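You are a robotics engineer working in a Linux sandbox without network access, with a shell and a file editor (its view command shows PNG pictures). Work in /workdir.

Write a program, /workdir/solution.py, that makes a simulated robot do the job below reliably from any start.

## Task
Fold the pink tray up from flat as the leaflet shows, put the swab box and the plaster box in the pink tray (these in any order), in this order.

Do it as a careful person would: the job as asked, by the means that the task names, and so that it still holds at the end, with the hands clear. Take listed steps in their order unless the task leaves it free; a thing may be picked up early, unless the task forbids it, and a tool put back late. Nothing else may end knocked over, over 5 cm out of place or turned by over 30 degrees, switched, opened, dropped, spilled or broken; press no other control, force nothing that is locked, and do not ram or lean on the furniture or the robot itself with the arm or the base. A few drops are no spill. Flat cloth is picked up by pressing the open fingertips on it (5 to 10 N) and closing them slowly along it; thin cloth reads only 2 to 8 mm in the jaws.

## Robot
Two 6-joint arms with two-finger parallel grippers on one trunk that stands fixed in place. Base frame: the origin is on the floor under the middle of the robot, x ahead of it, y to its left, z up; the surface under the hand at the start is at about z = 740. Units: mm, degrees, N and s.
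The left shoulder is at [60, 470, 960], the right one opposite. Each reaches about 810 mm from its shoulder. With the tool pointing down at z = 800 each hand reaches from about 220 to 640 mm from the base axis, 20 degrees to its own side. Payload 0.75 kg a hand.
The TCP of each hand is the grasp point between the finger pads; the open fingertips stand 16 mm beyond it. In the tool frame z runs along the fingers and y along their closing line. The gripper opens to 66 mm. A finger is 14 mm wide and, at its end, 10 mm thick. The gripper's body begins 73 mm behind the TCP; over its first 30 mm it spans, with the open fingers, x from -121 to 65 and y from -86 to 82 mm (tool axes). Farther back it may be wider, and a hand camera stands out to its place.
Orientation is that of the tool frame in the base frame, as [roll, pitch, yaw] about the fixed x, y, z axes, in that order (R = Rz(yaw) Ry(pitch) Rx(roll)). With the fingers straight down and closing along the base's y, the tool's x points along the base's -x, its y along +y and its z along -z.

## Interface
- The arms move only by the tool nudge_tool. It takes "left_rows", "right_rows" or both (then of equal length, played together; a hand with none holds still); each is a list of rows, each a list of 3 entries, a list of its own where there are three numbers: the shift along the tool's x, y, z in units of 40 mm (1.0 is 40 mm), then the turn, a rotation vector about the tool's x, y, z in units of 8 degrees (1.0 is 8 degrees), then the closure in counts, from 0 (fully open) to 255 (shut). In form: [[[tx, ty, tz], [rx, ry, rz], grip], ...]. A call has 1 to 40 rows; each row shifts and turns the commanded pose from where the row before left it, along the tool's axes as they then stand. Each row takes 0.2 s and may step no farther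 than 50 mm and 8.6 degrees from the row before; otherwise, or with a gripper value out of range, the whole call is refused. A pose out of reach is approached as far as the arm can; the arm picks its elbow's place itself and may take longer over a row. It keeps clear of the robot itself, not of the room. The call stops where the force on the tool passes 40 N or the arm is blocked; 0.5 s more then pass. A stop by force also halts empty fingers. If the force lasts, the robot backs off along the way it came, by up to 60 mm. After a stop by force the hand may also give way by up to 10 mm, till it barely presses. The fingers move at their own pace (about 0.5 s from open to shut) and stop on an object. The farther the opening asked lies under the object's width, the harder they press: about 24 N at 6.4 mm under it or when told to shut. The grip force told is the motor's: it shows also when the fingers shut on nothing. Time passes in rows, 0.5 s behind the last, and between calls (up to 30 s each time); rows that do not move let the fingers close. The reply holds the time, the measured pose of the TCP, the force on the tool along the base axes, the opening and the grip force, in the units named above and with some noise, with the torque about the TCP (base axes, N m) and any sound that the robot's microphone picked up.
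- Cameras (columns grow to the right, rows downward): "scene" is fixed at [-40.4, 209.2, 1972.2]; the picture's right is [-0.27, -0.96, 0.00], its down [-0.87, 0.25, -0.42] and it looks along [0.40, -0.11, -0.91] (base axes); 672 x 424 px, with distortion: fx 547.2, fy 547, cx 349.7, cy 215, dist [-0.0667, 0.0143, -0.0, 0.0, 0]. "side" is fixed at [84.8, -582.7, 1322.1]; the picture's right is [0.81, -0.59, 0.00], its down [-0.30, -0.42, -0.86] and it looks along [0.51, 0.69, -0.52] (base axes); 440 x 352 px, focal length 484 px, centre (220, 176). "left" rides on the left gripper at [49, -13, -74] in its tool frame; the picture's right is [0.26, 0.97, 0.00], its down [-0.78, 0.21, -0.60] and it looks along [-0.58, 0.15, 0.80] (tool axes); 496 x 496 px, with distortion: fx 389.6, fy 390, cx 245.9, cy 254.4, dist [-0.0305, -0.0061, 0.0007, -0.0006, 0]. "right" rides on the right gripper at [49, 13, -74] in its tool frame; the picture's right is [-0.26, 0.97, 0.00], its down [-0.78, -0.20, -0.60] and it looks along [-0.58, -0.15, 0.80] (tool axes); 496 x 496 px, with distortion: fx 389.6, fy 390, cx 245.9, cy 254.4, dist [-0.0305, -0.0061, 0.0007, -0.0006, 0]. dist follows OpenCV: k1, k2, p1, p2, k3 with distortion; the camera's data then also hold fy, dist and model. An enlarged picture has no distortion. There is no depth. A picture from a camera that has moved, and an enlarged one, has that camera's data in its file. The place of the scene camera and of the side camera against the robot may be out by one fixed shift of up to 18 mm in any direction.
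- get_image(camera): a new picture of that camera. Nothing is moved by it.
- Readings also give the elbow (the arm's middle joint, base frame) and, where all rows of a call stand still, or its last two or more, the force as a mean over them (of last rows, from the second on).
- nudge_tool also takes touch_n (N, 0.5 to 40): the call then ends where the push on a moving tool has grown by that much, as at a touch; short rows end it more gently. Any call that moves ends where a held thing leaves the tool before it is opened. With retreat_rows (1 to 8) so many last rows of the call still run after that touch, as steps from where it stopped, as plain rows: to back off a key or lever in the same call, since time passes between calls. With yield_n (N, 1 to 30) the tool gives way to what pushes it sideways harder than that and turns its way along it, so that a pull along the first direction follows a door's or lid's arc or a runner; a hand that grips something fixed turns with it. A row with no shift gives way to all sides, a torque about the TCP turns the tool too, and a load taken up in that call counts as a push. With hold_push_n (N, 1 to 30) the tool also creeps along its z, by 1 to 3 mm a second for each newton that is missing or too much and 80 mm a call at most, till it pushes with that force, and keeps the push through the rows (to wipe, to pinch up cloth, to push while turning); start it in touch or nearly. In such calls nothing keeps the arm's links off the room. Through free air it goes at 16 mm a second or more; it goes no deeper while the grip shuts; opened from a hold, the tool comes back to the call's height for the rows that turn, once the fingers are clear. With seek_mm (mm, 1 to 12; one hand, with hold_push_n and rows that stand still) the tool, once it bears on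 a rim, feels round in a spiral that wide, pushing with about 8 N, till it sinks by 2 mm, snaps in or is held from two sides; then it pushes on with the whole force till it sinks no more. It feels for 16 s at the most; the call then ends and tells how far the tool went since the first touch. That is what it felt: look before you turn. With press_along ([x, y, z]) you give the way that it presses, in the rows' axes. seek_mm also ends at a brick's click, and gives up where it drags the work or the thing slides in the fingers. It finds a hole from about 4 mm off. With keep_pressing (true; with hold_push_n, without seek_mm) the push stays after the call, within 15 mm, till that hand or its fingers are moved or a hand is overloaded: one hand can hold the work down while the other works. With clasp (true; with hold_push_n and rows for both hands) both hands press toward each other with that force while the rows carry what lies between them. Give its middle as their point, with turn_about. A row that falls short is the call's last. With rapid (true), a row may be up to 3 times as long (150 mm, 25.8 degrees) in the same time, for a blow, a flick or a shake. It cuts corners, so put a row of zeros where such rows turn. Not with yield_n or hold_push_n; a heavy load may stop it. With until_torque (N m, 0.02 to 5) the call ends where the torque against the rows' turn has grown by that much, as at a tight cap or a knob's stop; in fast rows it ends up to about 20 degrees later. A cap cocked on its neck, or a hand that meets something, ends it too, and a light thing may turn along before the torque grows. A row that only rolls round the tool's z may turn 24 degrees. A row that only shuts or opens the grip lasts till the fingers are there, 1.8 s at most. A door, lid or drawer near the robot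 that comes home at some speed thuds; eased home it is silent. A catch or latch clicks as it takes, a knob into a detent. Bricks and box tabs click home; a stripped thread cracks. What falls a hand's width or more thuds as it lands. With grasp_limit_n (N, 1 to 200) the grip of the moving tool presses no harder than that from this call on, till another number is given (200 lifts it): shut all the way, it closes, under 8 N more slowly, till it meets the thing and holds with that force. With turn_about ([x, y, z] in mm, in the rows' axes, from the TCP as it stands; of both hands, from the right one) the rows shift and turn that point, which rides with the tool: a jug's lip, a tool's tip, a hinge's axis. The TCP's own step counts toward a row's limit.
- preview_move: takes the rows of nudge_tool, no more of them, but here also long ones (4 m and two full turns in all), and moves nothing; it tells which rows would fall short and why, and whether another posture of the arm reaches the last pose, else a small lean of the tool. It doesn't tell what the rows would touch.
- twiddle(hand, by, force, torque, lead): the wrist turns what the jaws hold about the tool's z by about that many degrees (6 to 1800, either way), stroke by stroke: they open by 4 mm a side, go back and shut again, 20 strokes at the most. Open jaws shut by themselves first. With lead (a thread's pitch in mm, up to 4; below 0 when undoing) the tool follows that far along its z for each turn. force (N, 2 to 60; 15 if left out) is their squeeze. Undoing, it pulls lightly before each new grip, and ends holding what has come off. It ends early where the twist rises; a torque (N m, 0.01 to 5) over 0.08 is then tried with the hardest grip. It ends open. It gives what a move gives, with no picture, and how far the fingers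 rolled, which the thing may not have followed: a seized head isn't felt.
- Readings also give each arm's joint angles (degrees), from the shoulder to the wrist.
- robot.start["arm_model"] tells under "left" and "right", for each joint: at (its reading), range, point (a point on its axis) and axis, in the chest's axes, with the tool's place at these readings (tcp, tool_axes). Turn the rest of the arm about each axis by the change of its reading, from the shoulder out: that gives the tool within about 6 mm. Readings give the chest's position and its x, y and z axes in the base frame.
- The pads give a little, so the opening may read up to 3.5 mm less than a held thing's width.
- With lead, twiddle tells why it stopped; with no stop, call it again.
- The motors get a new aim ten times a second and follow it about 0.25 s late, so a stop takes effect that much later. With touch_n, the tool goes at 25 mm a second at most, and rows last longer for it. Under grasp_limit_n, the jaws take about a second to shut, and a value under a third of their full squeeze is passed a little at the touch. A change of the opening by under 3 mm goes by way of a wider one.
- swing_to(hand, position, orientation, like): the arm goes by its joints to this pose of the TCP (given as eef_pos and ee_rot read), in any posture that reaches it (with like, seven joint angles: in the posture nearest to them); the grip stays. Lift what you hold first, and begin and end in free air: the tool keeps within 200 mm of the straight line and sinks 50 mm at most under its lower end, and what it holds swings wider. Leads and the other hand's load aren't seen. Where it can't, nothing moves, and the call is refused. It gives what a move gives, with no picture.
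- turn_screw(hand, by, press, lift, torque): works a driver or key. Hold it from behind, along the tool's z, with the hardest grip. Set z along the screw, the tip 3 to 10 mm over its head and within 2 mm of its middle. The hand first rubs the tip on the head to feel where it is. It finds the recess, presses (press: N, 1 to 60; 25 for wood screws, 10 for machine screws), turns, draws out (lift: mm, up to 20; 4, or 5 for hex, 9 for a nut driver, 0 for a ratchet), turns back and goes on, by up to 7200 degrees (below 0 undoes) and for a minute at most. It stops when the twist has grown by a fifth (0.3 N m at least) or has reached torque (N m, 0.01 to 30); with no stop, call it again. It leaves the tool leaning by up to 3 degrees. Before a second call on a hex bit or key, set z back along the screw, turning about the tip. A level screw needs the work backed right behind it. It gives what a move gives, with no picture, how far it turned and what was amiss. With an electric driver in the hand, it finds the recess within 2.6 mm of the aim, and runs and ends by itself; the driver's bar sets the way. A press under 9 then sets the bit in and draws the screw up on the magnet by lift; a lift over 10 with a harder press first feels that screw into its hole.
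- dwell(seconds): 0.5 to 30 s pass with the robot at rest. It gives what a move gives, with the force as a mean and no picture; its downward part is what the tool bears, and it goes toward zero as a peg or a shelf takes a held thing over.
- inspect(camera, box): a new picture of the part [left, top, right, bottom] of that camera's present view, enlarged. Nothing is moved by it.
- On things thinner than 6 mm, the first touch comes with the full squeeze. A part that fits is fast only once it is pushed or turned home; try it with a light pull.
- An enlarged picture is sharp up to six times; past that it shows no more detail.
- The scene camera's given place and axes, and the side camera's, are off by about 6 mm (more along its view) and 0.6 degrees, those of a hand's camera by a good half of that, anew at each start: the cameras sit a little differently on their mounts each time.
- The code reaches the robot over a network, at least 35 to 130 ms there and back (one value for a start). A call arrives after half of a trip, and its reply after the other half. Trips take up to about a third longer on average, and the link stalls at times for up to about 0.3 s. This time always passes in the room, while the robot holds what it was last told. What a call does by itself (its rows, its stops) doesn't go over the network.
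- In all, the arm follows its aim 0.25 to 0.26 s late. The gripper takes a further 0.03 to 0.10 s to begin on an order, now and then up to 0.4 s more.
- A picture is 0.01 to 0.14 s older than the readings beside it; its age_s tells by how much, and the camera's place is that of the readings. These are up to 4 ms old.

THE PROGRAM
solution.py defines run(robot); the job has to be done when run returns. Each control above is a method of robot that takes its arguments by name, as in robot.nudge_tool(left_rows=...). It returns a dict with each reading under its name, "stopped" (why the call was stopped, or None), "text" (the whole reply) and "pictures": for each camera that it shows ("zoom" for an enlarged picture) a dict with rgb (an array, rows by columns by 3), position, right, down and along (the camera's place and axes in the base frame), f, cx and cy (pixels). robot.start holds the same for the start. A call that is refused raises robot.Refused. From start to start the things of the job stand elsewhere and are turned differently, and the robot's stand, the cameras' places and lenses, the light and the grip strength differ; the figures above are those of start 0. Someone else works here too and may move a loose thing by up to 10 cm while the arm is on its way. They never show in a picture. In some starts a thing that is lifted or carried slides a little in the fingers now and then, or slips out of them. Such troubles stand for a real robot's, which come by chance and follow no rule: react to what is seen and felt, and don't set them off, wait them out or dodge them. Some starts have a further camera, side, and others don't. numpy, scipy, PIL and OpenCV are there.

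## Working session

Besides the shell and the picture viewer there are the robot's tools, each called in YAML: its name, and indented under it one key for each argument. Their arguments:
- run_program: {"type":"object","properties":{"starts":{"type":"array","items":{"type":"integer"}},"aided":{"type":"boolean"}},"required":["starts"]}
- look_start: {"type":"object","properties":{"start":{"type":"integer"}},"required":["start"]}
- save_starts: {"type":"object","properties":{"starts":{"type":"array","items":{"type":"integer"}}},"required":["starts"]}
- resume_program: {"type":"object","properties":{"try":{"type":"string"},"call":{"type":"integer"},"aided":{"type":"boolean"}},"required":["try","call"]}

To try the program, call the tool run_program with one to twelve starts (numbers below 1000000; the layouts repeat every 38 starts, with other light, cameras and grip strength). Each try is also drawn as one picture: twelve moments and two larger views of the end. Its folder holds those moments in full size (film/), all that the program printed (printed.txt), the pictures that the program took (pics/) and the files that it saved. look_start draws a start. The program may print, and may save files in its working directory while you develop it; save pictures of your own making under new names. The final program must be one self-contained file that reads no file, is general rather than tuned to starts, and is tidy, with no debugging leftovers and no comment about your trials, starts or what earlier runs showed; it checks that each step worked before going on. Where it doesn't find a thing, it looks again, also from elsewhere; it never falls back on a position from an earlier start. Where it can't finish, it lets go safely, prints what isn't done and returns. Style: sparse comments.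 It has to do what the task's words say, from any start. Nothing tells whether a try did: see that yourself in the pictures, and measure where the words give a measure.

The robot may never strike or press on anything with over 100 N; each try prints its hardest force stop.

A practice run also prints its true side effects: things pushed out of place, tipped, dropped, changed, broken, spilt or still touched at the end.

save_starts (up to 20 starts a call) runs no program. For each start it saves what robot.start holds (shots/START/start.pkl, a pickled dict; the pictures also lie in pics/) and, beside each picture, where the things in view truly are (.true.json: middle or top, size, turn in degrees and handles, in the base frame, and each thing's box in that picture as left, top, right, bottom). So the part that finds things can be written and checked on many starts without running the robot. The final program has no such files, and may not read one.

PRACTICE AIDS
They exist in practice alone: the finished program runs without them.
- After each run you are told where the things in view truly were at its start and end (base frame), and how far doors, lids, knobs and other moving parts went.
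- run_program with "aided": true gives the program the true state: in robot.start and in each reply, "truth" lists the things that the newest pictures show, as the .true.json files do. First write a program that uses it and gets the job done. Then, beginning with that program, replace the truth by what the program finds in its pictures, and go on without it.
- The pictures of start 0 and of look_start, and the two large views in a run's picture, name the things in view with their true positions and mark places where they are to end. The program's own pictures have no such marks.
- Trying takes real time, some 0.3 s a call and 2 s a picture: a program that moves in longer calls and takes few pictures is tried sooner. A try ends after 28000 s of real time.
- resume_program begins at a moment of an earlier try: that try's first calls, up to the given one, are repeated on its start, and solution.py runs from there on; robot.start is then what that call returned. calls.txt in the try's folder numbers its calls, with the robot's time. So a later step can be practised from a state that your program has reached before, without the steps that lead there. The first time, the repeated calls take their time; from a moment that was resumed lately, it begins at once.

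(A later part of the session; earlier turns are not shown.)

View /workdir/runs/068_start362/film.png

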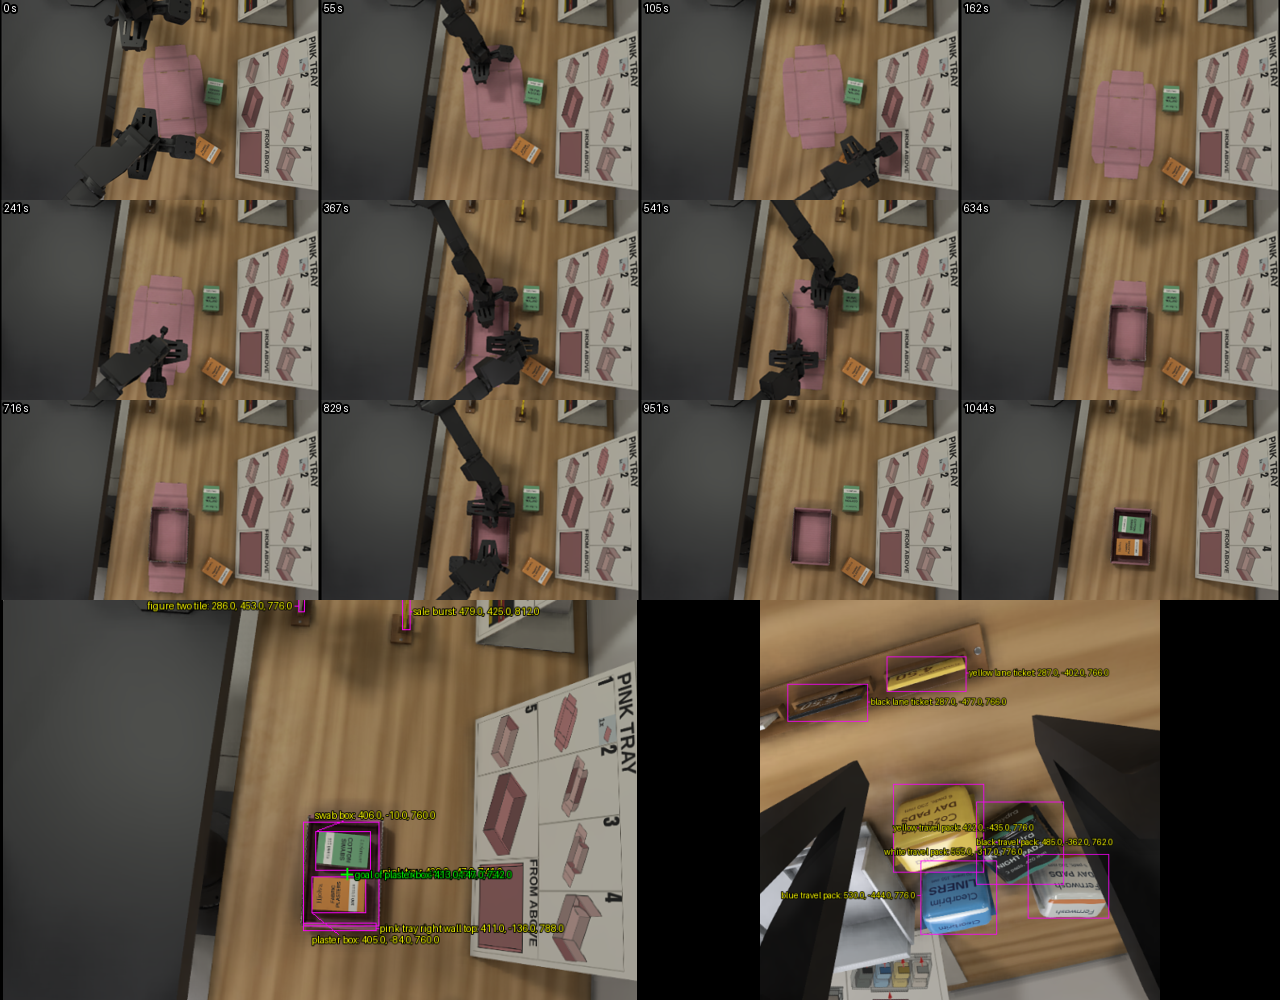

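```bash
cd /workdir && cat src/c_work.py
```

```text
# ---------------------------------------------------------------- strokes

BENCH_X, GRIP_DEPTH, CARRY = 382, 17, 72
FOOT = np.array([HALF_LENGTH, 0, CARD / 2])

# Place and stance of a finger that pins the blank while a box is slid off it.
ASIDE = 70, -35, -90, 15, -8

# A flap as it rolls over: outer wall, top, inner wall; the finger's reach along it, its lean and the jaws' slack.
ROLL = np.array([(33, 50, 11, 32, -2, 60), (58, 50, 10, 32, 6, 60), (80, 50, 10, 32, 10, 60),
                 (88, 58, 10, 32, 2, 60), (89, 80, 11, 32, 1, 30), (89, 97, 16, 32, 1, 12),
                 (89, 103, 30, 33, 1, 4), (90, 102, 45, 40, 0, 1), (89, 100, 56, 49, 1, 0)], float)


def slope(angle):
    return np.array([cos(angle), 0, sin(angle)])


def inward(tray, heading):
    """The tool's axis toward the tray's middle while a hand works on a flap."""
    return np.sign(-tray.axes[:, 0] @ tray.tool(heading)[:, 1]) * Y


class Hands:
    def __init__(self, body, eyes):
        self.body, self.eyes, self.move = body, eyes, body.move
        self.unseen = np.zeros(6)

    def other(self, arm):
        return self.body.on(-arm.side)

    def let_go(self):
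        for _ in range(4):
            try:
                for arm in self.body.arms:
                    arm.forget()
                for arm in sorted(self.body.arms, key=lambda arm: bool(arm.pin)):
                    if (arm.opening > 0 or arm.width > 2.5) and arm.point()[2] < TABLE + 90:
                        arm.line(opening=66)
                        arm.wait(3)
                    arm.rise(90, 8)
                    self.move()
                return self.eyes.park()
            except Trouble as trouble:
                print(f'Backing off: {trouble}')
        raise Trouble('the hands do not come free')

    def press(self, arms, force, height):
        for _ in range(6):
            for arm in arms:
                at = corner(arm.pose(arm.aim)[1])
                arm.line(np.r_[arm.point(at, arm.aim)[:2], arm.point(at)[2] - .5], at=at, push=-force * Z, rows=4, step=3)
            self.move()
            if min(arm.point()[2] for arm in arms) < TABLE + height - 20:
                break
            if all(arm.force[2] > .6 * force and abs(arm.point()[2] - arm.point(q=arm.aim)[2]) < 2 for arm in arms):
                return
        raise Trouble('the fingers do not feel what they should press on')

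    def slide(self, arms, start, goal, force):
        """Moves what the fingertips press on from one pose to another."""
        at = {arm: corner(arm.pose(arm.aim)[1]) for arm in arms}
        spot = {arm: Frame(start).local(arm.point(at[arm])) for arm in arms}
        load, lag = dict.fromkeys(arms, force), dict.fromkeys(arms, 0 * Z)
        steps = int(max(np.linalg.norm(Frame(goal)(*p) - Frame(start)(*p)) for p in spot.values()) / 6) + 1
        last, jolts = Frame(start), 0
        for k in np.r_[.2, .5, 1:steps + 1, steps, steps]:
            frame = Frame(start[:3] + (goal[:3] - start[:3]) * k / steps)
            for arm in arms:
                way, behind = ((f(*spot[arm]) - arm.point(at[arm])) * [1, 1, 0] for f in (frame, last))
                lag[arm] = np.clip(lag[arm] + .4 * behind, -5, 5)
                load[arm] += np.clip(.5 * (1.2 * force - arm.force[2]), -5, 3)
                push = -load[arm] * Z + min(k + .5, 1.5) * .35 * force * way / (np.linalg.norm(way) + 1)
                arm.line(frame(*spot[arm]) + lag[arm], at=at[arm], push=push, rows=2)
            if not self.move('force' if jolts < 2 else None):
                jolts, load, lag = jolts + 1, dict.fromkeys(arms, force), dict.fromkeys(arms, 0 * Z)
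            last = frame

    def drag(self, goal):
        tray, arms = self.eyes.tray, self.body.arms
        span = 52 if tray[3:].max() > 45 else 95
        for arm in arms:
            frame, tool = Frame(tray, arm.side), Frame(LEVEL, arm.side).tool(-90, 20, -8)
            arm.swing(frame(span, 0, 85), tool, corner(tool), 0)
            arm.line(frame(span, 0, 8), at=corner(tool), step=10)
        self.move()
        self.press(arms, 10, CARD)
        first = [arm.q for arm in arms]
        self.slide(arms, tray, goal, 7.5)
        for arm, q in zip(arms, first):
            self.eyes.touches[arm] += [q, arm.q]
        tray[:3] = goal

    def hold(self, arm, u, v, force, *stance):
        """Pins the tray's floor; gives the tray's frame as the other arm will meet it."""
        tray = Frame(self.eyes.tray, arm.side)
        tool = tray.tool(*stance)
        at = corner(tool)
        arm.swing(tray(u, v, 85), tool, at, 0)
        arm.line(tray(u, v, 12), at=at, step=12)
        arm.line(tray(u, v, CARD), at=at, step=3)
        arm.wait(1)
        arm.line(push=-force * Z, rows=5)
        self.move()
        if arm.point(at)[2] > TABLE + 12:
            raise Trouble('the holding finger does not reach the floor')
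        arm.pin = arm.aim, arm.push
        return Frame(tray.pose + 2.7 * unit((tray.origin - arm.shoulder) * [1, 1, 0]), -arm.side)

    def lift_edge(self, arm, edge, tool, at, start, end, preload, aside=0, brace=4, eased=False):
        """Presses the shut fingers against a cut edge and carries it up; edge(angle) is its point and direction."""
        point, way = edge(start)
        out, height = unit(way * [1, 1, 0]), point[2] - TABLE
        below = min(height + 1.5, 16) * Z
        arm.swing(np.r_[point[:2], TABLE + 80] + 9 * out, tool(start), at, 0)
        self.move()
        arm.line(point - below + 9 * out + 11 * Z, at=at, step=12)
        arm.line(point - below + 6.5 * out, at=at, step=3)
        arm.wait(1)
        self.move()
        if height < 12:
            below = (point - arm.point(at)) * Z
        arm.line(point - below, at=at, step=2, push=aside - preload * way)
        arm.wait(1)
        self.other(arm).line(push=self.other(arm).push + brace * out - .7 * aside, rows=3)
        self.move()
        if eased:
            below = below - out * np.clip((arm.point(at) - point) @ out, -2, 6)
        for a in np.r_[start + np.arange(1, 14, 1.4), np.arange(start + 15, end, 3), end]:
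            point, way = edge(a)
            force = preload * (1 - eased * min(a, 12) / 36)
            arm.line(point - below, tool(a), at, push=(aside - force * way) * np.clip((80 - a) / 45, 0, 1))
        arm.wait(1)
        self.move()

    @staticmethod
    def wall_edge(tray, end, u):
        def edge(a, radius=WALL):
            way = np.array([0, end * cos(a), sin(a)])
            return tray.world([u, end * HALF_WIDTH, CARD / 2] + radius * way), tray.axes @ way
        return edge

    def lift_wall(self, arm, end, preload):
        holder = self.other(arm)
        tray = self.hold(holder, 16, 3, 19, -105, 35, -10) if end > 0 else self.hold(holder, 8, 15, 19, -60, 41, 15)
        edge = self.wall_edge(tray, end, 16 if end > 0 else 12)

        def tool(a):
            return tray.tool(-180, np.interp(a, [30, 80], [20 if end > 0 else 12, 24]), -3 * end)

        at = corner(tool(0), -edge(0)[1] - Z)
        self.lift_edge(arm, edge, tool, at, self.eyes.tray[WALLS[end]], 72, preload, -2 * tray.axes[:, 0], 8 + 1.5 * end)
        for a, radius in (62, 54), (48, 58), (35, 62):
            arm.line(edge(a, radius)[0], at=at, push=0 * Z, step=9)
        arm.rise(75)
        self.move()

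    def fold_wall(self, arm, end):
        """Bends a raised wall far past upright and holds it there just long enough to spring back to upright."""
        tray, start = self.hold(self.other(arm), 38, -35 * end, 13, -180, 24), self.eyes.tray[WALLS[end]]
        over, rest = (178, 10) if end > 0 else (168, 7)
        edge, tool = self.wall_edge(tray, end, 32), tray.tool(-180, 16, -3 * end)
        at = corner(tool, -edge(0)[1] - Z)
        self.lift_edge(arm, edge, lambda a: tool, at, start, max(start + 18, 90), 2 * (start < 50))
        for a in np.linspace(95, over, 11):
            arm.line(edge(a, 33)[0] + .8 * edge(a - 90)[1], tray.tool(-174, 16, end * (a - 110) / 6), at,
                     push=np.clip((a - 100) / 6, 0, 9) * edge(a + 90)[1])
        arm.wait(rest if start < 72 else 1)
        self.move()
        for a in np.linspace(over, 75, 7):
            arm.line(edge(a, 33 + (over - a) / 4)[0], at=at, push=np.clip((a - 130) / 6, 0, 9) * edge(a + 90)[1])
        arm.rise(75)
        self.move()

    def fold_ear(self, arm, end, over):
        tray, start = self.hold(self.other(arm), 48, -38 * end, 16, -180, 26), self.eyes.tray[EARS[end, arm.side]]
        start -= np.interp(start, [-45, 0], [45, 27])

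        def stance(a, height):
            way, radius = np.array([-sin(a), -end * cos(a), 0]), np.interp(a, [-90, -40, 0], [23, 27, 42])
            tool = tray.tool(-90, 4 + 16 * sin(max(a, -15)), np.clip(15 * end * cos(a), -11, 6 if end > 0 else 15))
            point = [EAR_HINGE + radius * cos(a), end * (HALF_WIDTH - radius * sin(a)), height] - .8 * way
            return tray.world(point), tool, corner(tool, .035 * tray.axes @ way)

        arm.swing(*stance(start, 85), opening=0)
        arm.line(*stance(start, 60), step=9)
        arm.line(*stance(start, 14), step=6)
        self.move()
        for a in np.linspace(start, over, int((over - start) / 7) + 2):
            arm.line(*stance(a, np.interp(a, [0, 40, 90, 165], [14, 17, 17, 8])), step=5)
            if len(arm.plan) > 13:
                self.move()
        arm.wait(1)
        self.move()
        for a in np.linspace(over, 60, 9):
            arm.line(*stance(a, 9))
        arm.rise(75)
        self.move()

    def straighten(self, arm):
        tray = self.hold(self.other(arm), 45, 0, 18, -180, 22)
        for end in 1, -1:
            tool = tray.tool(-90, 18, 4 * end)
            at = corner(tool, -end * tray.axes[:, 1]) * [1, 0, 1]
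            clear = end * (HALF_WIDTH + WALL * cos(self.eyes.tray[WALLS[end]]) + 18)
            arm.swing(tray(45, clear, 75), tool, at, 0)
            arm.line(tray(45, clear, 34), at=at, step=7)
            arm.line(tray(45, 56 * end, 34), at=at, step=4)
            arm.wait(1)
            self.move()
            arm.line(tray(45, 83 * end, 34), at=at, step=7)
            arm.rise(75)
            self.move()

    def lift_flap(self, arm, preload):
        tray, rest = self.hold(self.other(arm), -5, 0, 15, -180, 24), self.eyes.tray[FLAPS[arm.side]].cumsum()

        def edge(a):
            bent = rest + [np.interp(a, [0, 30, 75], [0, 17, 27]), np.interp(a, [0, 30, 75], [0, 24, 66]), a]
            return tray(92.3 + PANELS @ cos(bent), 0, CARD / 2 + PANELS @ sin(bent)), tray.axes @ slope(bent[2])

        out, tool = tray.axes[:, 0], tray.tool(90, -4)
        at = corner(tool, -out) * [0, 1, 1]
        # Too hard a push would crease the wrong hinge first.
        self.lift_edge(arm, edge, lambda a: tool, at, 0, 75 - rest[2], preload, eased=True)
        arm.line(edge(58 - rest[2])[0] + 14 * out, at=at, push=0 * Z, step=5)
        arm.rise(85)
        self.move()

    @staticmethod
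    def reach(arm, tray, point, heading, lean, opening, thickness=8.5, **pace):
        """Places the tip of the finger that is nearer the tray's middle."""
        at = TIP + inward(tray, heading) * (opening / 2 + thickness)
        arm.line(tray.world(point), tray.tool(heading, lean), at, opening, **pace)

    def roll_along(self, arm, tray, heading, path):
        for before, after in zip(path, path[1:]):
            for outer, top, inner, along, lean, slack in np.linspace(before, after, 5)[1:]:
                way, apex = outer + top + inner, FOOT + PANELS[0] * slope(outer)
                heel = 8.5 * (way > 180 - lean)
                point = apex + PANELS[1] * slope(outer + top) + (along - heel) * slope(way) + .8 * slope(way - 90)
                opening = np.clip((apex - point) @ slope(-lean) + .8 + slack, 6, 66)
                self.reach(arm, tray, point, heading, lean, opening, 8.5 - heel)
            self.move('left the tool', firm=True)

    def roll_flap(self, arm):
        """A fingertip rolls a lifted flap over the ears and down into the tray."""
        tray, path = self.hold(self.other(arm), 44, 0, 15, -180, 24), ROLL.copy()
        far, high = flap_edge(self.eyes.tray[FLAPS[arm.side]])
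        low = max(high - 12, 8)
        arm.swing(tray(HALF_LENGTH + far + 14, 0, 85), tray.tool(72, 12), TIP + 8.5 * inward(tray, 72), 0)
        self.move()
        self.reach(arm, tray, [HALF_LENGTH + far + 14, 0, low], 72, 12, 0, step=7)
        self.reach(arm, tray, [HALF_LENGTH + far - 4, 0, low], 72, 12, 0, step=4)
        self.move()
        radius, first = np.hypot(far, high), np.degrees(np.arctan2(high, far))
        for k in np.linspace(0, 1, 12)[1:]:
            lean, edge = 12 - 14 * k, (radius + k * (min(radius, 83) - radius)) * slope(first + 4 + k * (58 - first))
            self.reach(arm, tray, HALF_LENGTH * X + edge - (12 - k) * slope(90 - lean), 72 + 18 * k, lean,
                       66 * np.clip(1.5 * k - .5, 0, 1))
        self.move()
        self.roll_along(arm, tray, 90, path[:2])

        # The finger sticks where it has met the card; the rest of the path has to suit that place.
        seen = self.eyes.flap_in_hand(arm, (55, 56, 11))
        outer = seen[FLAPS[arm.side][0]]
        if outer < 38:
            raise Trouble('the flap does not rise with the finger')
        finger = Frame(seen, arm.side).local(arm.point(TIP + inward(tray, 90) * (arm.width / 2 + 8.5)))
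        along = np.linalg.norm((finger - FOOT - PANELS[0] * slope(outer) - PANELS[1] * slope(outer + 56))[::2])
        path[2:-1, 3] += np.clip(along - 31, -10, 4)
        self.roll_along(arm, tray, 90, path[1:])
        self.pinch_flap(arm, tray, 90)

    def close_flap(self, arm):
        """Straddles a flap that has sprung half open again and closes it between both fingers."""
        tray, start = self.hold(self.other(arm), 50, 0, 15, -180, 26), self.eyes.tray[FLAPS[arm.side][0]]
        pad, tool = -inward(tray, -90) / 2, tray.tool(-90, 8)
        arc = [np.maximum(FOOT + 48 * slope(a) - 11 * Z, 3 * Z) for a in np.linspace(start, 88, 12)]
        arm.swing(tray(arc[0][0] + 8, 0, 100), tool, TIP + 66 * pad, 66)
        arm.line(tray.world(arc[0] + 8 * X), at=TIP + 66 * pad, step=7)
        self.move()
        for point in arc:
            arm.line(tray.world(point), at=TIP + 66 * pad, step=4)
        self.move()
        arm.line(tray.world(arc[-1] + 4 * Z), tray.tool(-90, 42), TIP + 66 * pad)
        arm.line(tray.world(arc[-1] + 4 * Z), at=TIP + 36 * pad, opening=36, rows=5)
        self.reach(arm, tray, FOOT + [-27, 0, 47], -90, 15, 29, 0)
        self.move()
        self.roll_along(arm, tray, -90, ROLL[-4:] * [1, 1, 1, 1, 1, 0])
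        self.pinch_flap(arm, tray, -90)

    def pinch_flap(self, arm, tray, heading):
        """Pinches a rolled flap's two walls together and strokes them down till the tabs click."""
        clicks, spot = self.body.clicks, tray(EAR_HINGE, 0, 12)
        for lean in range(0, 25, 2):
            tool = tray.tool(heading, 0, -lean)
            if arm.reaches(arm.solve(spot, tool, give=0), 2.5):
< truncated lines 299-373 >
...it(1)
        self.move()
        if arm.point()[2] > point[2] + short:
            raise Trouble('something is in the way below the hand')

    def pack(self, name, arm, *grasp):
        box = self.eyes.boxes[name]
        point, tool = self.grasp_poses(box, *grasp)[0]
        take, put = self.grasp_poses(self.hover(arm, name, point + GRIP_DEPTH * Z, tool), *grasp)
        for height in 32, 14:
            arm.line(take[0] + (GRIP_DEPTH + height) * Z, take[1], step=6)
            arm.wait(1)
            self.move()
        self.lower(arm, *take, 8)
        arm.line(opening=24)
        arm.wait(4)
        self.move()
        if arm.width < 31:
            raise Trouble(f'the fingers missed the {name}')
        try:
            arm.line(take[0] + CARRY * Z, step=9)
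            self.move()
            arm.swing(put[0] + CARRY * Z, put[1])
            arm.wait(1)
            self.move()
            self.lower(arm, *put)
        except Trouble:
            arm.forget()
            if arm.width > 31:
                arm.rise(take[0][2] - TABLE + CARRY, 8)
                arm.swing(take[0] + CARRY * Z, take[1])
                self.lower(arm, *take)
            raise
        arm.line(opening=arm.width + 8)
        arm.wait(3)
        arm.rise(max(80, box[5] + 25), 7)
        self.move()


# ---------------------------------------------------------------- the job

# Room on the table (least u, most u, most v) for the blank, its flaps and the finger that lifts the back wall.
WORK_ROOM = np.array([(-152, 152, 117), (-228, 228, 68), (-5, 58, 157)])
EASY = 52
SHIFTS = np.array(sorted(itertools.product(range(-200, 201, 10), repeat=2), key=np.linalg.norm)[3:])


class Job:
    def __init__(self, robot):
        self.body = Body(robot)
        self.eyes = Eyes(self.body)
        self.hands = Hands(self.body, self.eyes)
        self.unfolded, self.outside, self.failures = ['folding the tray'], list(BOXES), []

    def attempt(self, stroke, *arguments):
        """Gives the trouble that ended a stroke early, if any."""
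        try:
            stroke(*arguments)
        except Trouble as trouble:
            print(f'{stroke.__name__}: {trouble}')
            self.hands.let_go()
            return trouble

    def distrust(self, arm, tool):
        """A way of handling a box costs more each time that it has failed."""
        return 12 * sum(arm is other and np.abs(tool - tried).max() < .3 for other, tried in self.failures)

    def look_round(self):
        self.eyes.follow_tray()
        self.eyes.survey()

    def choose_bench(self):
        """The place for the folding: within both arms' reach and clear of the things on either side."""
        offset = np.mean([arm.errors[12:14] for arm in self.body.arms], 0)
        band = MAP[np.abs(MAP[:, 0, 0] - offset[0] - BENCH_X - 30) < 110]
        crowd = np.minimum(self.eyes.cluttered(band + 50 * Z).sum(0), 6)

        def cost(y):
            return crowd @ np.exp((200 - np.abs(band[0, :, 1] - offset[1] - y)) / 35) + (y / 40) ** 2

        y = min(np.r_[-85:-19:5, 20:91:5], key=cost)
        self.bench, self.lifter = np.r_[offset + [BENCH_X, y], -90], self.body.on(-y)

    def room(self, box, tray):
        u, v = Frame(tray, self.lifter.side).local(footprint(box)).T[:2, :, None]
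        least, most, depth = WORK_ROOM[:3 if self.eyes.tray[WALLS[1]] < 19 else 2].T
        return np.max([least - u, u - most, np.abs(v) - depth], 0).min()

    def taken(self, points, name):
        """Which points lie in the other box or in the tray's walls."""
        other = next(box for key, box in self.eyes.boxes.items() if key != name)
        hit = (np.abs(Frame(other).local(points)[:, :2]) < other[3:5] / 2).all(1)
        if self.eyes.tray[3:].max() < 45:
            return hit
        reach = np.abs(Frame(self.eyes.tray).local(points)[:, :2])
        return hit | ((reach < [HALF_LENGTH + 4, HALF_WIDTH + 6]).all(1) & (reach > [INSIDE - 1, HALF_WIDTH - 3]).any(1))

    def slides(self, name, good):
        """Free places that are good and that a box can slide to, nearest first."""
        box = self.eyes.boxes[name]

        def blocked(box):
            points = footprint(box, 4)
            return (self.taken(points, name) | self.eyes.cluttered(points)).sum()

        for shift in SHIFTS:
            goal = box + np.r_[shift, np.zeros(4)]
            path = np.linspace(box, goal, int(np.linalg.norm(shift) / 15) + 2)
            if not blocked(goal) and max(map(blocked, path)) <= blocked(box) and good(goal):
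                yield goal

    def crowds_holder(self, arm, point, tool):
        holder = self.hands.other(arm)
        tray = Frame(self.eyes.tray, holder.side)
        held = holder.outline(tray(*ASIDE[:2], 0), tray.tool(*ASIDE[2:]))
        return np.linalg.norm(held - arm.outline(point, tool)[:, None], axis=2).min() < 75

    def shift_box(self, name, good):
        box, ways = self.eyes.boxes[name], []
        on_blank = self.eyes.tray[3:].max() < 45 and self.room(box, self.eyes.tray) < -4
        for goal in itertools.islice(self.slides(name, good), 6):
            tops = [Frame(place)(0, 0, box[5]) for place in (box, goal)]
            for arm, bearing, heading in itertools.product(self.body.arms, range(-90, 91, 45), range(-120, 121, 30)):
                way = arm.shoulder - tops[0]
                frame = Frame([0, 0, np.degrees(np.arctan2(way[1], way[0])) + bearing])
                for lean in range(6, 47, 5):
                    tool = frame.tool(heading - bearing, lean)
                    if all(arm.reaches(arm.solve(top, tool, give=0), 5) for top in tops):
                        cost = lean + (abs(heading) + abs(bearing)) / 20 + np.linalg.norm(goal - box) / 4
                        cost += sum(self.eyes.risk(top, tool) for top in tops) + self.distrust(arm, tool)
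                        if not (on_blank and any(self.crowds_holder(arm, top, tool) for top in tops)):
                            ways.append((cost, arm, tool, goal))
                        break
        if ways:
            _, arm, tool, goal = min(ways, key=lambda way: way[0])
            if self.attempt(self.hands.slide_box, name, arm, tool, goal, on_blank):
                self.failures.append((arm, tool))
            self.look_round()
        return bool(ways)

    def clear_room(self, tray, margin=0):
        for _ in range(8):
            in_way = [name for name, box in self.eyes.boxes.items() if self.room(box, tray) < margin]
            if not any(self.shift_box(name, lambda box: self.room(box, tray) > margin + wish)
                       for wish in (10, 4) for name in in_way):
                return

    def bring_to_bench(self):
        for _ in range(8):
            self.clear_room(self.bench, 4)
            miss = self.eyes.tray[:3] - self.bench
            if -5 < miss[0] < 8 and abs(miss[1]) < 15 and abs(miss[2]) < 4 and self.eyes.touches[self.lifter]:
                return
            self.attempt(self.hands.drag, self.bench)
            self.look_round()
        raise Trouble('the blank does not stay where it can be folded')

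    def stroke(self, stroke, *arguments, scans=(), peek=None):
        """Clears the room for a stroke on the tray, makes it and sees what came of it."""
        if (np.abs(self.eyes.tray[:3] - self.bench) > [38, 35, 10]).any() or self.eyes.tray[0] < self.bench[0] - 9:
            self.bring_to_bench()
        self.clear_room(self.eyes.tray.copy(), -3 if self.eyes.tray[WALLS[1]] < 45 else -12)
        trouble, slant = self.attempt(stroke, *arguments), None
        if peek:
            arm, spot, heading = peek
            tray = Frame(self.eyes.tray, arm.side)
            self.eyes.aside(self.hands.other(arm))
            slant = self.eyes.peek(arm, tray(*spot), tray.tool(heading))
        self.eyes.follow_tray(scans, slant)
        if trouble or self.eyes.boxes_moved():
            self.eyes.survey()
        if isinstance(trouble, OutOfReach):
            self.bring_to_bench()

    def raise_wall(self, end):
        hinge, ears = WALLS[end], [EARS[end, side] for side in SIGNS]
        scans = [(hinge, np.arange(0, 101, 5))]
        peek = self.hands.other(self.lifter), (90, 60 * end, 0), -15
        preloads = itertools.cycle((4, 6, 3, 8, 5, 1) if end > 0 else (12, 10, 13, 8, 11, 6))
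        for _ in range(10):
            if self.eyes.tray[hinge] < 19:
                self.stroke(self.hands.lift_wall, self.lifter, end, next(preloads), scans=scans, peek=peek)
                continue
            self.stroke(self.hands.fold_wall, self.lifter, end, peek=peek,
                        scans=scans + [(ears, [(a, a) for a in range(-48, 1, 4)])])
            if self.eyes.tray[hinge] > 82:
                return
        raise Trouble('a long wall does not stay up')

    def tuck_ear(self, side, end):
        hinge, over = EARS[end, side], 170
        for _ in range(5):
            angle = self.eyes.tray[hinge]
            if angle > 78:
                return
            over = min(over + (90 - angle) * (angle > 50), 184)
            self.stroke(self.hands.fold_ear, self.body.on(side), end, over, scans=[(hinge, np.arange(-40, 131, 6))])
        raise Trouble('an ear does not stay in')

    def close_side(self, side):
        """Tells whether the tabs were heard to click home."""
        arm, hinges, clicks = self.body.on(side), FLAPS[side], self.body.clicks
        ears = [EARS[end, side] for end in SIGNS]
        look = dict(scans=[(hinges, FLAP_STATES)], peek=(arm, (140, 0, 0), 90))
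        preloads = itertools.cycle((9, 7, 11, 10, 12, 8))
        pinch, seat = self.hands.pinch_again, self.hands.seat_tabs
        mends = [(pinch,), (seat, 86, 0, 14), (pinch,), (seat, 84, 30, 18), (seat, 84, -30, 18), (pinch,)]
        for _ in range(14):
            angles, clicked = self.eyes.tray[hinges], self.body.clicks >= clicks + 2
            closed = angles[0] > 76
            if closed and (clicked or not mends):
                self.eyes.tray[hinges + ears] = *FLAP_STATES[-1], 90, 90
                self.eyes.locked += hinges + ears
                return clicked
            if closed:
                mend, *place = mends.pop(0)
                self.stroke(mend, arm, *place, scans=look['scans'])
            elif angles.sum() > 112:
                self.stroke(self.hands.close_flap, arm, **look)
            elif flap_edge(angles)[1] < 14:
                self.stroke(self.hands.lift_flap, arm, next(preloads), **look)
            else:
                self.stroke(self.hands.roll_flap, arm, **look)
        raise Trouble('a side does not close')

    def fold(self):
        self.eyes.park()
        self.eyes.find_tray()
        self.eyes.gauge()
        for arm in self.body.arms:
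            any(self.eyes.calibrate(arm, False) for _ in range(2))
        self.eyes.survey()
        self.choose_bench()
        for arm in self.body.arms:
            for _ in range(3):
                self.bring_to_bench()
                if self.eyes.calibrate(arm, True):
                    break
            else:
                raise Trouble(f'the {arm.name} camera does not make out the blank')
        self.bench[0] = BENCH_X + np.mean([arm.errors[12] for arm in self.body.arms])
        self.bring_to_bench()
        for end in SIGNS:
            self.raise_wall(end)
        for side, end in itertools.product((1, -1), repeat=2):
            self.tuck_ear(side, end)
        for _ in range(3):
            self.stroke(self.hands.straighten, self.lifter)
            if min(self.eyes.tray[list(WALLS.values())]) > 78:
                break
        self.unfolded = [f'latching the {arm.name} side' for arm in (self.lifter, self.hands.other(self.lifter))
                         if not self.close_side(arm.side)]

    def stowed(self, name):
        box = self.eyes.boxes[name]
        return box[5] < PERCHED and self.eyes.within(footprint(box), 8).all()

    def slots(self, name):
        """Where along the tray a box and the fingers round it have room."""
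        other = next(key for key in BOXES if key != name)
        if not self.stowed(other):
            return [-38, 38]
        u = Frame(self.eyes.tray).local(footprint(self.eyes.boxes[other]))[:, 0]
        gaps = (-INSIDE, u.min()), (u.max(), INSIDE)
        return [(low + high) / 2 for low, high in gaps if high - low > self.eyes.boxes[name][3] + 24]

    def grasps(self, name, box):
        """Ways to take a box and set it into the tray, each with its cost."""
        fingers = Frame(box).world(np.array(list(itertools.product((-47, -40, -33, 33, 40, 47), (-11, 11), [0]))))
        if box[5] < PERCHED and self.taken(fingers, name).any():
            return
        for arm, way, slot in itertools.product(self.body.arms, SIGNS, self.slots(name)):
            for lean in range(0, 36, 5):
                poses = self.hands.grasp_poses(box, way, lean, slot)
                joints = [arm.solve(*pose, give=7) for pose in poses]
                if all(arm.reaches(q, 2) for q in joints):
                    tilts = [np.linalg.norm(turn_of(arm.pose(q)[1].T @ tool)) for q, (_, tool) in zip(joints, poses)]
                    cost = lean + 3 * sum(tilts) + self.eyes.risk(*poses[0]) + 12 * (slot * arm.side < 0)
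                    yield cost + self.distrust(arm, poses[0][1]), arm, way, lean, slot

    def pack(self):
        self.look_round()
        for _ in range(12):
            self.eyes.find_perched()
            outside = self.outside = [name for name in BOXES if not self.stowed(name)]
            if not outside:
                return
            names = [name for name in outside if self.eyes.boxes[name][5] == PERCHED] or outside
            if not self.slots(names[0]):
                names = [name for name in BOXES if name not in outside]
            ways = [(cost, name, *way) for name in names for cost, *way in self.grasps(name, self.eyes.boxes[name])]
            best = min(ways, key=lambda way: way[0], default=[np.inf])
            if best[0] > EASY and any(self.shift_box(name, lambda box: any(
                    way[0] < EASY - 8 for way in self.grasps(name, box))) for name in names):
                continue
            if not ways:
                break
            _, name, arm, *grasp = best
            if self.attempt(self.hands.pack, name, arm, *grasp):
                self.failures.append((arm, self.hands.grasp_poses(self.eyes.boxes[name], *grasp)[0][1]))
            self.look_round()
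        raise Trouble('a box cannot be brought into the tray')


def run(robot):
    job = Job(robot)
    try:
        job.fold()
        job.pack()
    except Trouble as trouble:
        print(f'Stopped because {trouble}.')
        try:
            job.hands.let_go()
        except Trouble as trouble:
            print(f'At the end {trouble}.')
    to_do = job.unfolded + [f'packing the {name}' for name in job.outside]
    print(f'Not done: {", ".join(to_do)}.' if to_do else 'The tray is folded and holds both boxes.')
```

```bash
cd /workdir && ls runs/068_start362 runs/068_start362/film; ls runs/068_start362/pics | wc -l; grep -n "" runs/068_start362/log.txt | cut -c1-220 | head -120
```

```text
runs/068_start362:
calls.log
calls.txt
film
film.png
log.txt
pics
printed.txt
solution.py

runs/068_start362/film:
00_0s.png
01_55s.png
02_105s.png
03_162s.png
04_241s.png
05_367s.png
06_541s.png
07_634s.png
08_716s.png
09_829s.png
10_951s.png
11_1044s.png
238
1:    see [410 96 -80] d[1.7 -5.5 -0.6] true[-0 -0 -0 -0 0 0 0 -0 -0 -0 -0 -0]  m0.99 
2:    see [410 97 -80] d[1.9 -5.0 -0.6] true[-0 -0 -0 -0 0 0 0 -0 -0 -0 -0 -0]  m0.99 
3:  cal left 3 off[-0.1 0.2 -0.6 1.2 -0.9 -0.6] sag[0.01 -0.02 0.02 0.04] bp[-5.6 -5.3 -1.4] mp[-1.7 0.9 0.6]
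4:    see [410 97 -80] d[1.9 -5.0 -0.6] true[-0 -0 -0 -0 0 0 0 -0 -0 -0 -0 -0]  m0.99 
5:  cal right 3 off[-0.9 -0.6 -0.1 0.6 -0.2 0.4] sag[-0.00 0.05 0.14 0.33] bp[-6.8 -1.4 0.1] mp[0.8 3.0 -1.7]
6:    boxes [547 116 -5 54 86 36] m0.95 d[2 -1 -0] z759 t2 [530 -91 63 54 86 36] m0.99 d[2 -3 1] z759 t2
7:bench [376 -23 -90] right shift [0 1 -4]
8:    hover d[-1.2 1.0 -0.7] m0.98
9:23-42 t79 slide_box plaster box right  [560 -141 63 54 86 36] 1  
10:    see [409 98 -81] d[2.6 -4.7 -0.4] true[0 -0 0 -0 0 0 0 -0 -0 0 -0 0]  m0.99 
11:    boxes [546 117 -7 54 86 36] m0.96 d[2 -1 -1] z759 t2 [555 -129 62 54 86 36] m1.00 d[-2 -2 -1] z758 t0
12:    hover d[-0.4 -0.3 1.1] m0.99
13:47-59 t111 slide_box plaster box right  [565 -149 62 54 86 36] 0  
14:    see [409 98 -81] d[2.6 -4.9 -0.4] true[0 -0 0 -0 0 0 0 -0 -0 0 -0 0]  m0.99 
15:    boxes [546 117 -7 54 86 36] m0.96 d[2 -1 -1] z759 t2 [570 -157 61 54 86 36] m1.00 d[-1 -3 -1] z758 t0
16:64-93 t156 drag [376 -23 -90]  
17:    see [382 -6 -89] d[1.5 -6.0 -0.4] true[0 0 0 0 0 0 0 0 0 -0 1 0]  m0.99 
18:    see [382 -5 -89] d[1.5 -5.4 -0.4] true[0 0 0 0 0 0 0 0 0 -0 1 0]  m1.00 
19:    boxes [538 88 2 54 86 36] m0.93 d[2 -1 -0] z758 t0 [570 -157 61 54 86 36] m1.00 d[-0 -2 -1] z758 t0
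20:99-110 t180 drag [376 -23 -90]  
21:    see [375 -25 -90] d[1.1 -5.3 -0.3] true[0 0 0 0 0 0 0 0 0 -0 1 0]  m1.00 
22:    boxes [538 89 0 54 86 36] m0.93 d[2 -1 -2] z758 t0 [570 -157 61 54 86 36] m1.00 d[-0 -2 -1] z758 t0
23:    see [375 -26 -90] d[1.1 -5.8 -0.3] true[0 0 0 0 0 0 -0 0 0 -0 1 0]  m1.00 
24:  cal left 10 off[-0.9 0.4 -0.2 1.4 -1.3 -1.5] sag[-0.02 -0.05 0.27 0.24] bp[-2.7 -1.2 1.6] mp[-2.3 -0.3 2.9]
25:    see [375 -25 -90] d[1.1 -5.4 -0.4] true[0 0 0 0 0 0 -0 0 0 -0 1 0]  m1.00 
26:  cal right 10 off[-0.7 -0.5 0.6 0.7 -0.4 0.7] sag[0.01 -0.13 0.16 0.23] bp[-4.6 -3.2 -0.3] mp[0.9 4.3 -4.5]
27:149-155 t289 lift_wall right -1 12  FW^61
28:    see [381 -28 -87] d[0.4 -5.1 -0.1] true[28 0 0 -0 0 0 0 0 0 0 1 0] 0:-2 m0.99 
29:160-167 t330 fold_wall right -1  FW^164 LFE^0 RFE^-0
30:    see [385 -32 -87] d[1.0 -5.7 -0.1] true[88 0 -37 -37 0 0 0 0 0 0 1 0]  m0.99 
31:172-178 t369 lift_wall right 1 4  BW^68
32:    see [387 -32 -87] d[1.4 -5.4 -0.3] true[87 32 -37 -37 0 0 0 0 0 0 1 0] 1:-2 m0.99 
33:183-190 t413 fold_wall right 1  BW^162 LBE^0 RBE^0
34:    see [390 -34 -88] d[1.8 -5.3 -0.4] true[87 88 -37 -37 -36 -36 0 0 0 0 0 0]  m0.98 
35:196-204 t463 fold_ear right 1 170  RBE^168
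36:    see [392 -36 -88] d[1.3 -5.4 -0.5] true[87 84 -37 -37 -36 89 0 0 0 -0 0 0]  m0.98 
37:207-215 t505 fold_ear right -1 170  RFE^168
38:    see [396 -41 -88] d[1.4 -5.8 -0.5] true[84 84 -37 90 -35 89 0 0 0 -0 0 0]  m0.98 
39:218-226 t551 fold_ear left 1 170  LBE^170
40:    see [395 -42 -88] d[1.2 -5.4 -0.5] true[84 86 -37 90 90 89 0 0 0 0 0 0]  m0.98 
41:229-237 t593 fold_ear left -1 170  LFE^162
42:    see [396 -42 -88] d[0.7 -4.7 -0.3] true[83 86 87 90 90 89 0 0 0 0 0 0]  m0.98 
43:240-245 t626 straighten right  
44:    see [397 -43 -88] d[1.6 -4.9 -0.7] true[88 88 87 90 90 89 0 0 0 0 0 0]  m0.98 
45:248-254 t663 lift_flap right 9  ROW^27 RWT^33 RIW^14
46:    see [399 -46 -88] d[1.0 -4.9 -0.4] true[88 88 87 90 90 89 0 0 0 7 10 -1]  m0.98 
47:    FLAP 265 [32 79 11] true [6 9 -1] d[3.2 -4.8]
48:roll_flap: the flap does not rise with the finger
49:259-268 t716 roll_flap right FAILED 
50:    see [401 -49 -88] d[1.4 -5.3 -0.4] true[88 88 87 90 90 89 0 0 0 6 9 -1] 10:-6 m0.98 
51:    boxes [538 88 1 54 86 36] m0.94 d[2 -1 -1] z758 t0 [570 -157 61 54 86 36] m0.99 d[-1 -3 -1] z758 t0
52:    FLAP 281 [32 79 11] true [6 9 -2] d[3.1 -4.4]
53:roll_flap: the flap does not rise with the finger
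54:275-284 t770 roll_flap right FAILED 
55:    see [401 -52 -88] d[0.4 -5.7 -0.2] true[88 88 87 90 90 89 0 0 0 6 9 -2] 0:+3 10:+4 m0.98 
56:    boxes [538 89 0 54 86 36] m0.94 d[3 -1 -2] z758 t0 [570 -157 61 54 86 36] m1.00 d[1 -2 -1] z758 t0
57:    FLAP 297 [55 60 11] true [61 55 11] d[2.6 -0.4]
58:  TEXT 307 heard: click, click None
59:291-310 t834 roll_flap right  ROW^91 RWT^105 RIW^109
60:    see [404 -56 -89] d[-0.6 -5.6 -1.2] true[88 88 87 90 89 90 0 0 0 89 90 90] 0:+2 5:-4 10:+8 11:-36 m0.99 
61:315-321 t878 lift_flap left 9  LOW^15 LWT^47 LIW^15
62:    see [405 -56 -89] d[-0.4 -6.1 -1.2] true[88 88 87 90 89 90 1 21 -0 89 90 90] 0:+2 7:-5 m0.99 
63:    FLAP 332 [55 61 11] true [60 59 8] d[2.3 1.9]
64:  TEXT 342 heard: click, click None
65:326-345 t937 roll_flap left  LOW^90 LWT^104 LIW^108
66:    see [407 -54 -88] d[-2.0 -5.7 -0.3] true[88 88 90 90 90 90 89 88 92 89 90 90] 0:+3 1:-3 4:-6 7:-33 8:+31 m0.98 
67:    see [406 -54 -89] d[-2.5 -6.5 -0.7] true[88 88 90 90 90 90 89 88 92 89 90 90] 0:+4 1:-4 m0.99 
68:    boxes [538 89 0 54 86 36] m0.94 d[5 0 -2] z758 t0 [570 -157 61 54 86 36] m1.00 d[4 -1 -1] z758 t0
69:    hover d[1.4 0.0 0.8] m0.98
70:354-364 t982 pack plaster box right 1 5 38  
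71:    see [406 -54 -89] d[-2.5 -5.6 -0.7] true[88 88 90 90 90 90 89 88 92 89 90 90] 0:+4 1:-4 m0.96 
72:    boxes [538 88 1 54 86 36] m0.94 d[5 -1 -1] z758 t0 [406 -91 -88 54 86 36] m1.00 d[3 -0 0] z760 t0
73:    middle plaster box [406 -91 19] true [406 -85 760 92 0] fit [406 -91 -88 54 86 36]
74:    hover d[-1.5 1.5 1.2] m0.99
75:373-383 t1026 pack swab box left 1 10 -38  
76:    see [406 -54 -89] d[-2.5 -6.6 -0.0] true[88 88 90 90 90 90 89 88 92 89 90 90] 0:+4 1:-4 m0.79 
77:    boxes [407 -15 89 54 86 36] m1.00 d[4 1 -1] z760 t0 [407 -91 -88 54 86 36] m1.00 d[4 -0 0] z760 t0
78:    middle swab box [407 -16 31] true [406 -10 760 90 0] fit [407 -15 89 54 86 36]
79:    middle plaster box [405 -91 16] true [405 -84 760 92 0] fit [407 -91 -88 54 86 36]
80:The tray is folded and holds both boxes.
81:END calls 392 t1044 real 1709 cpu 96 clicks 4
```

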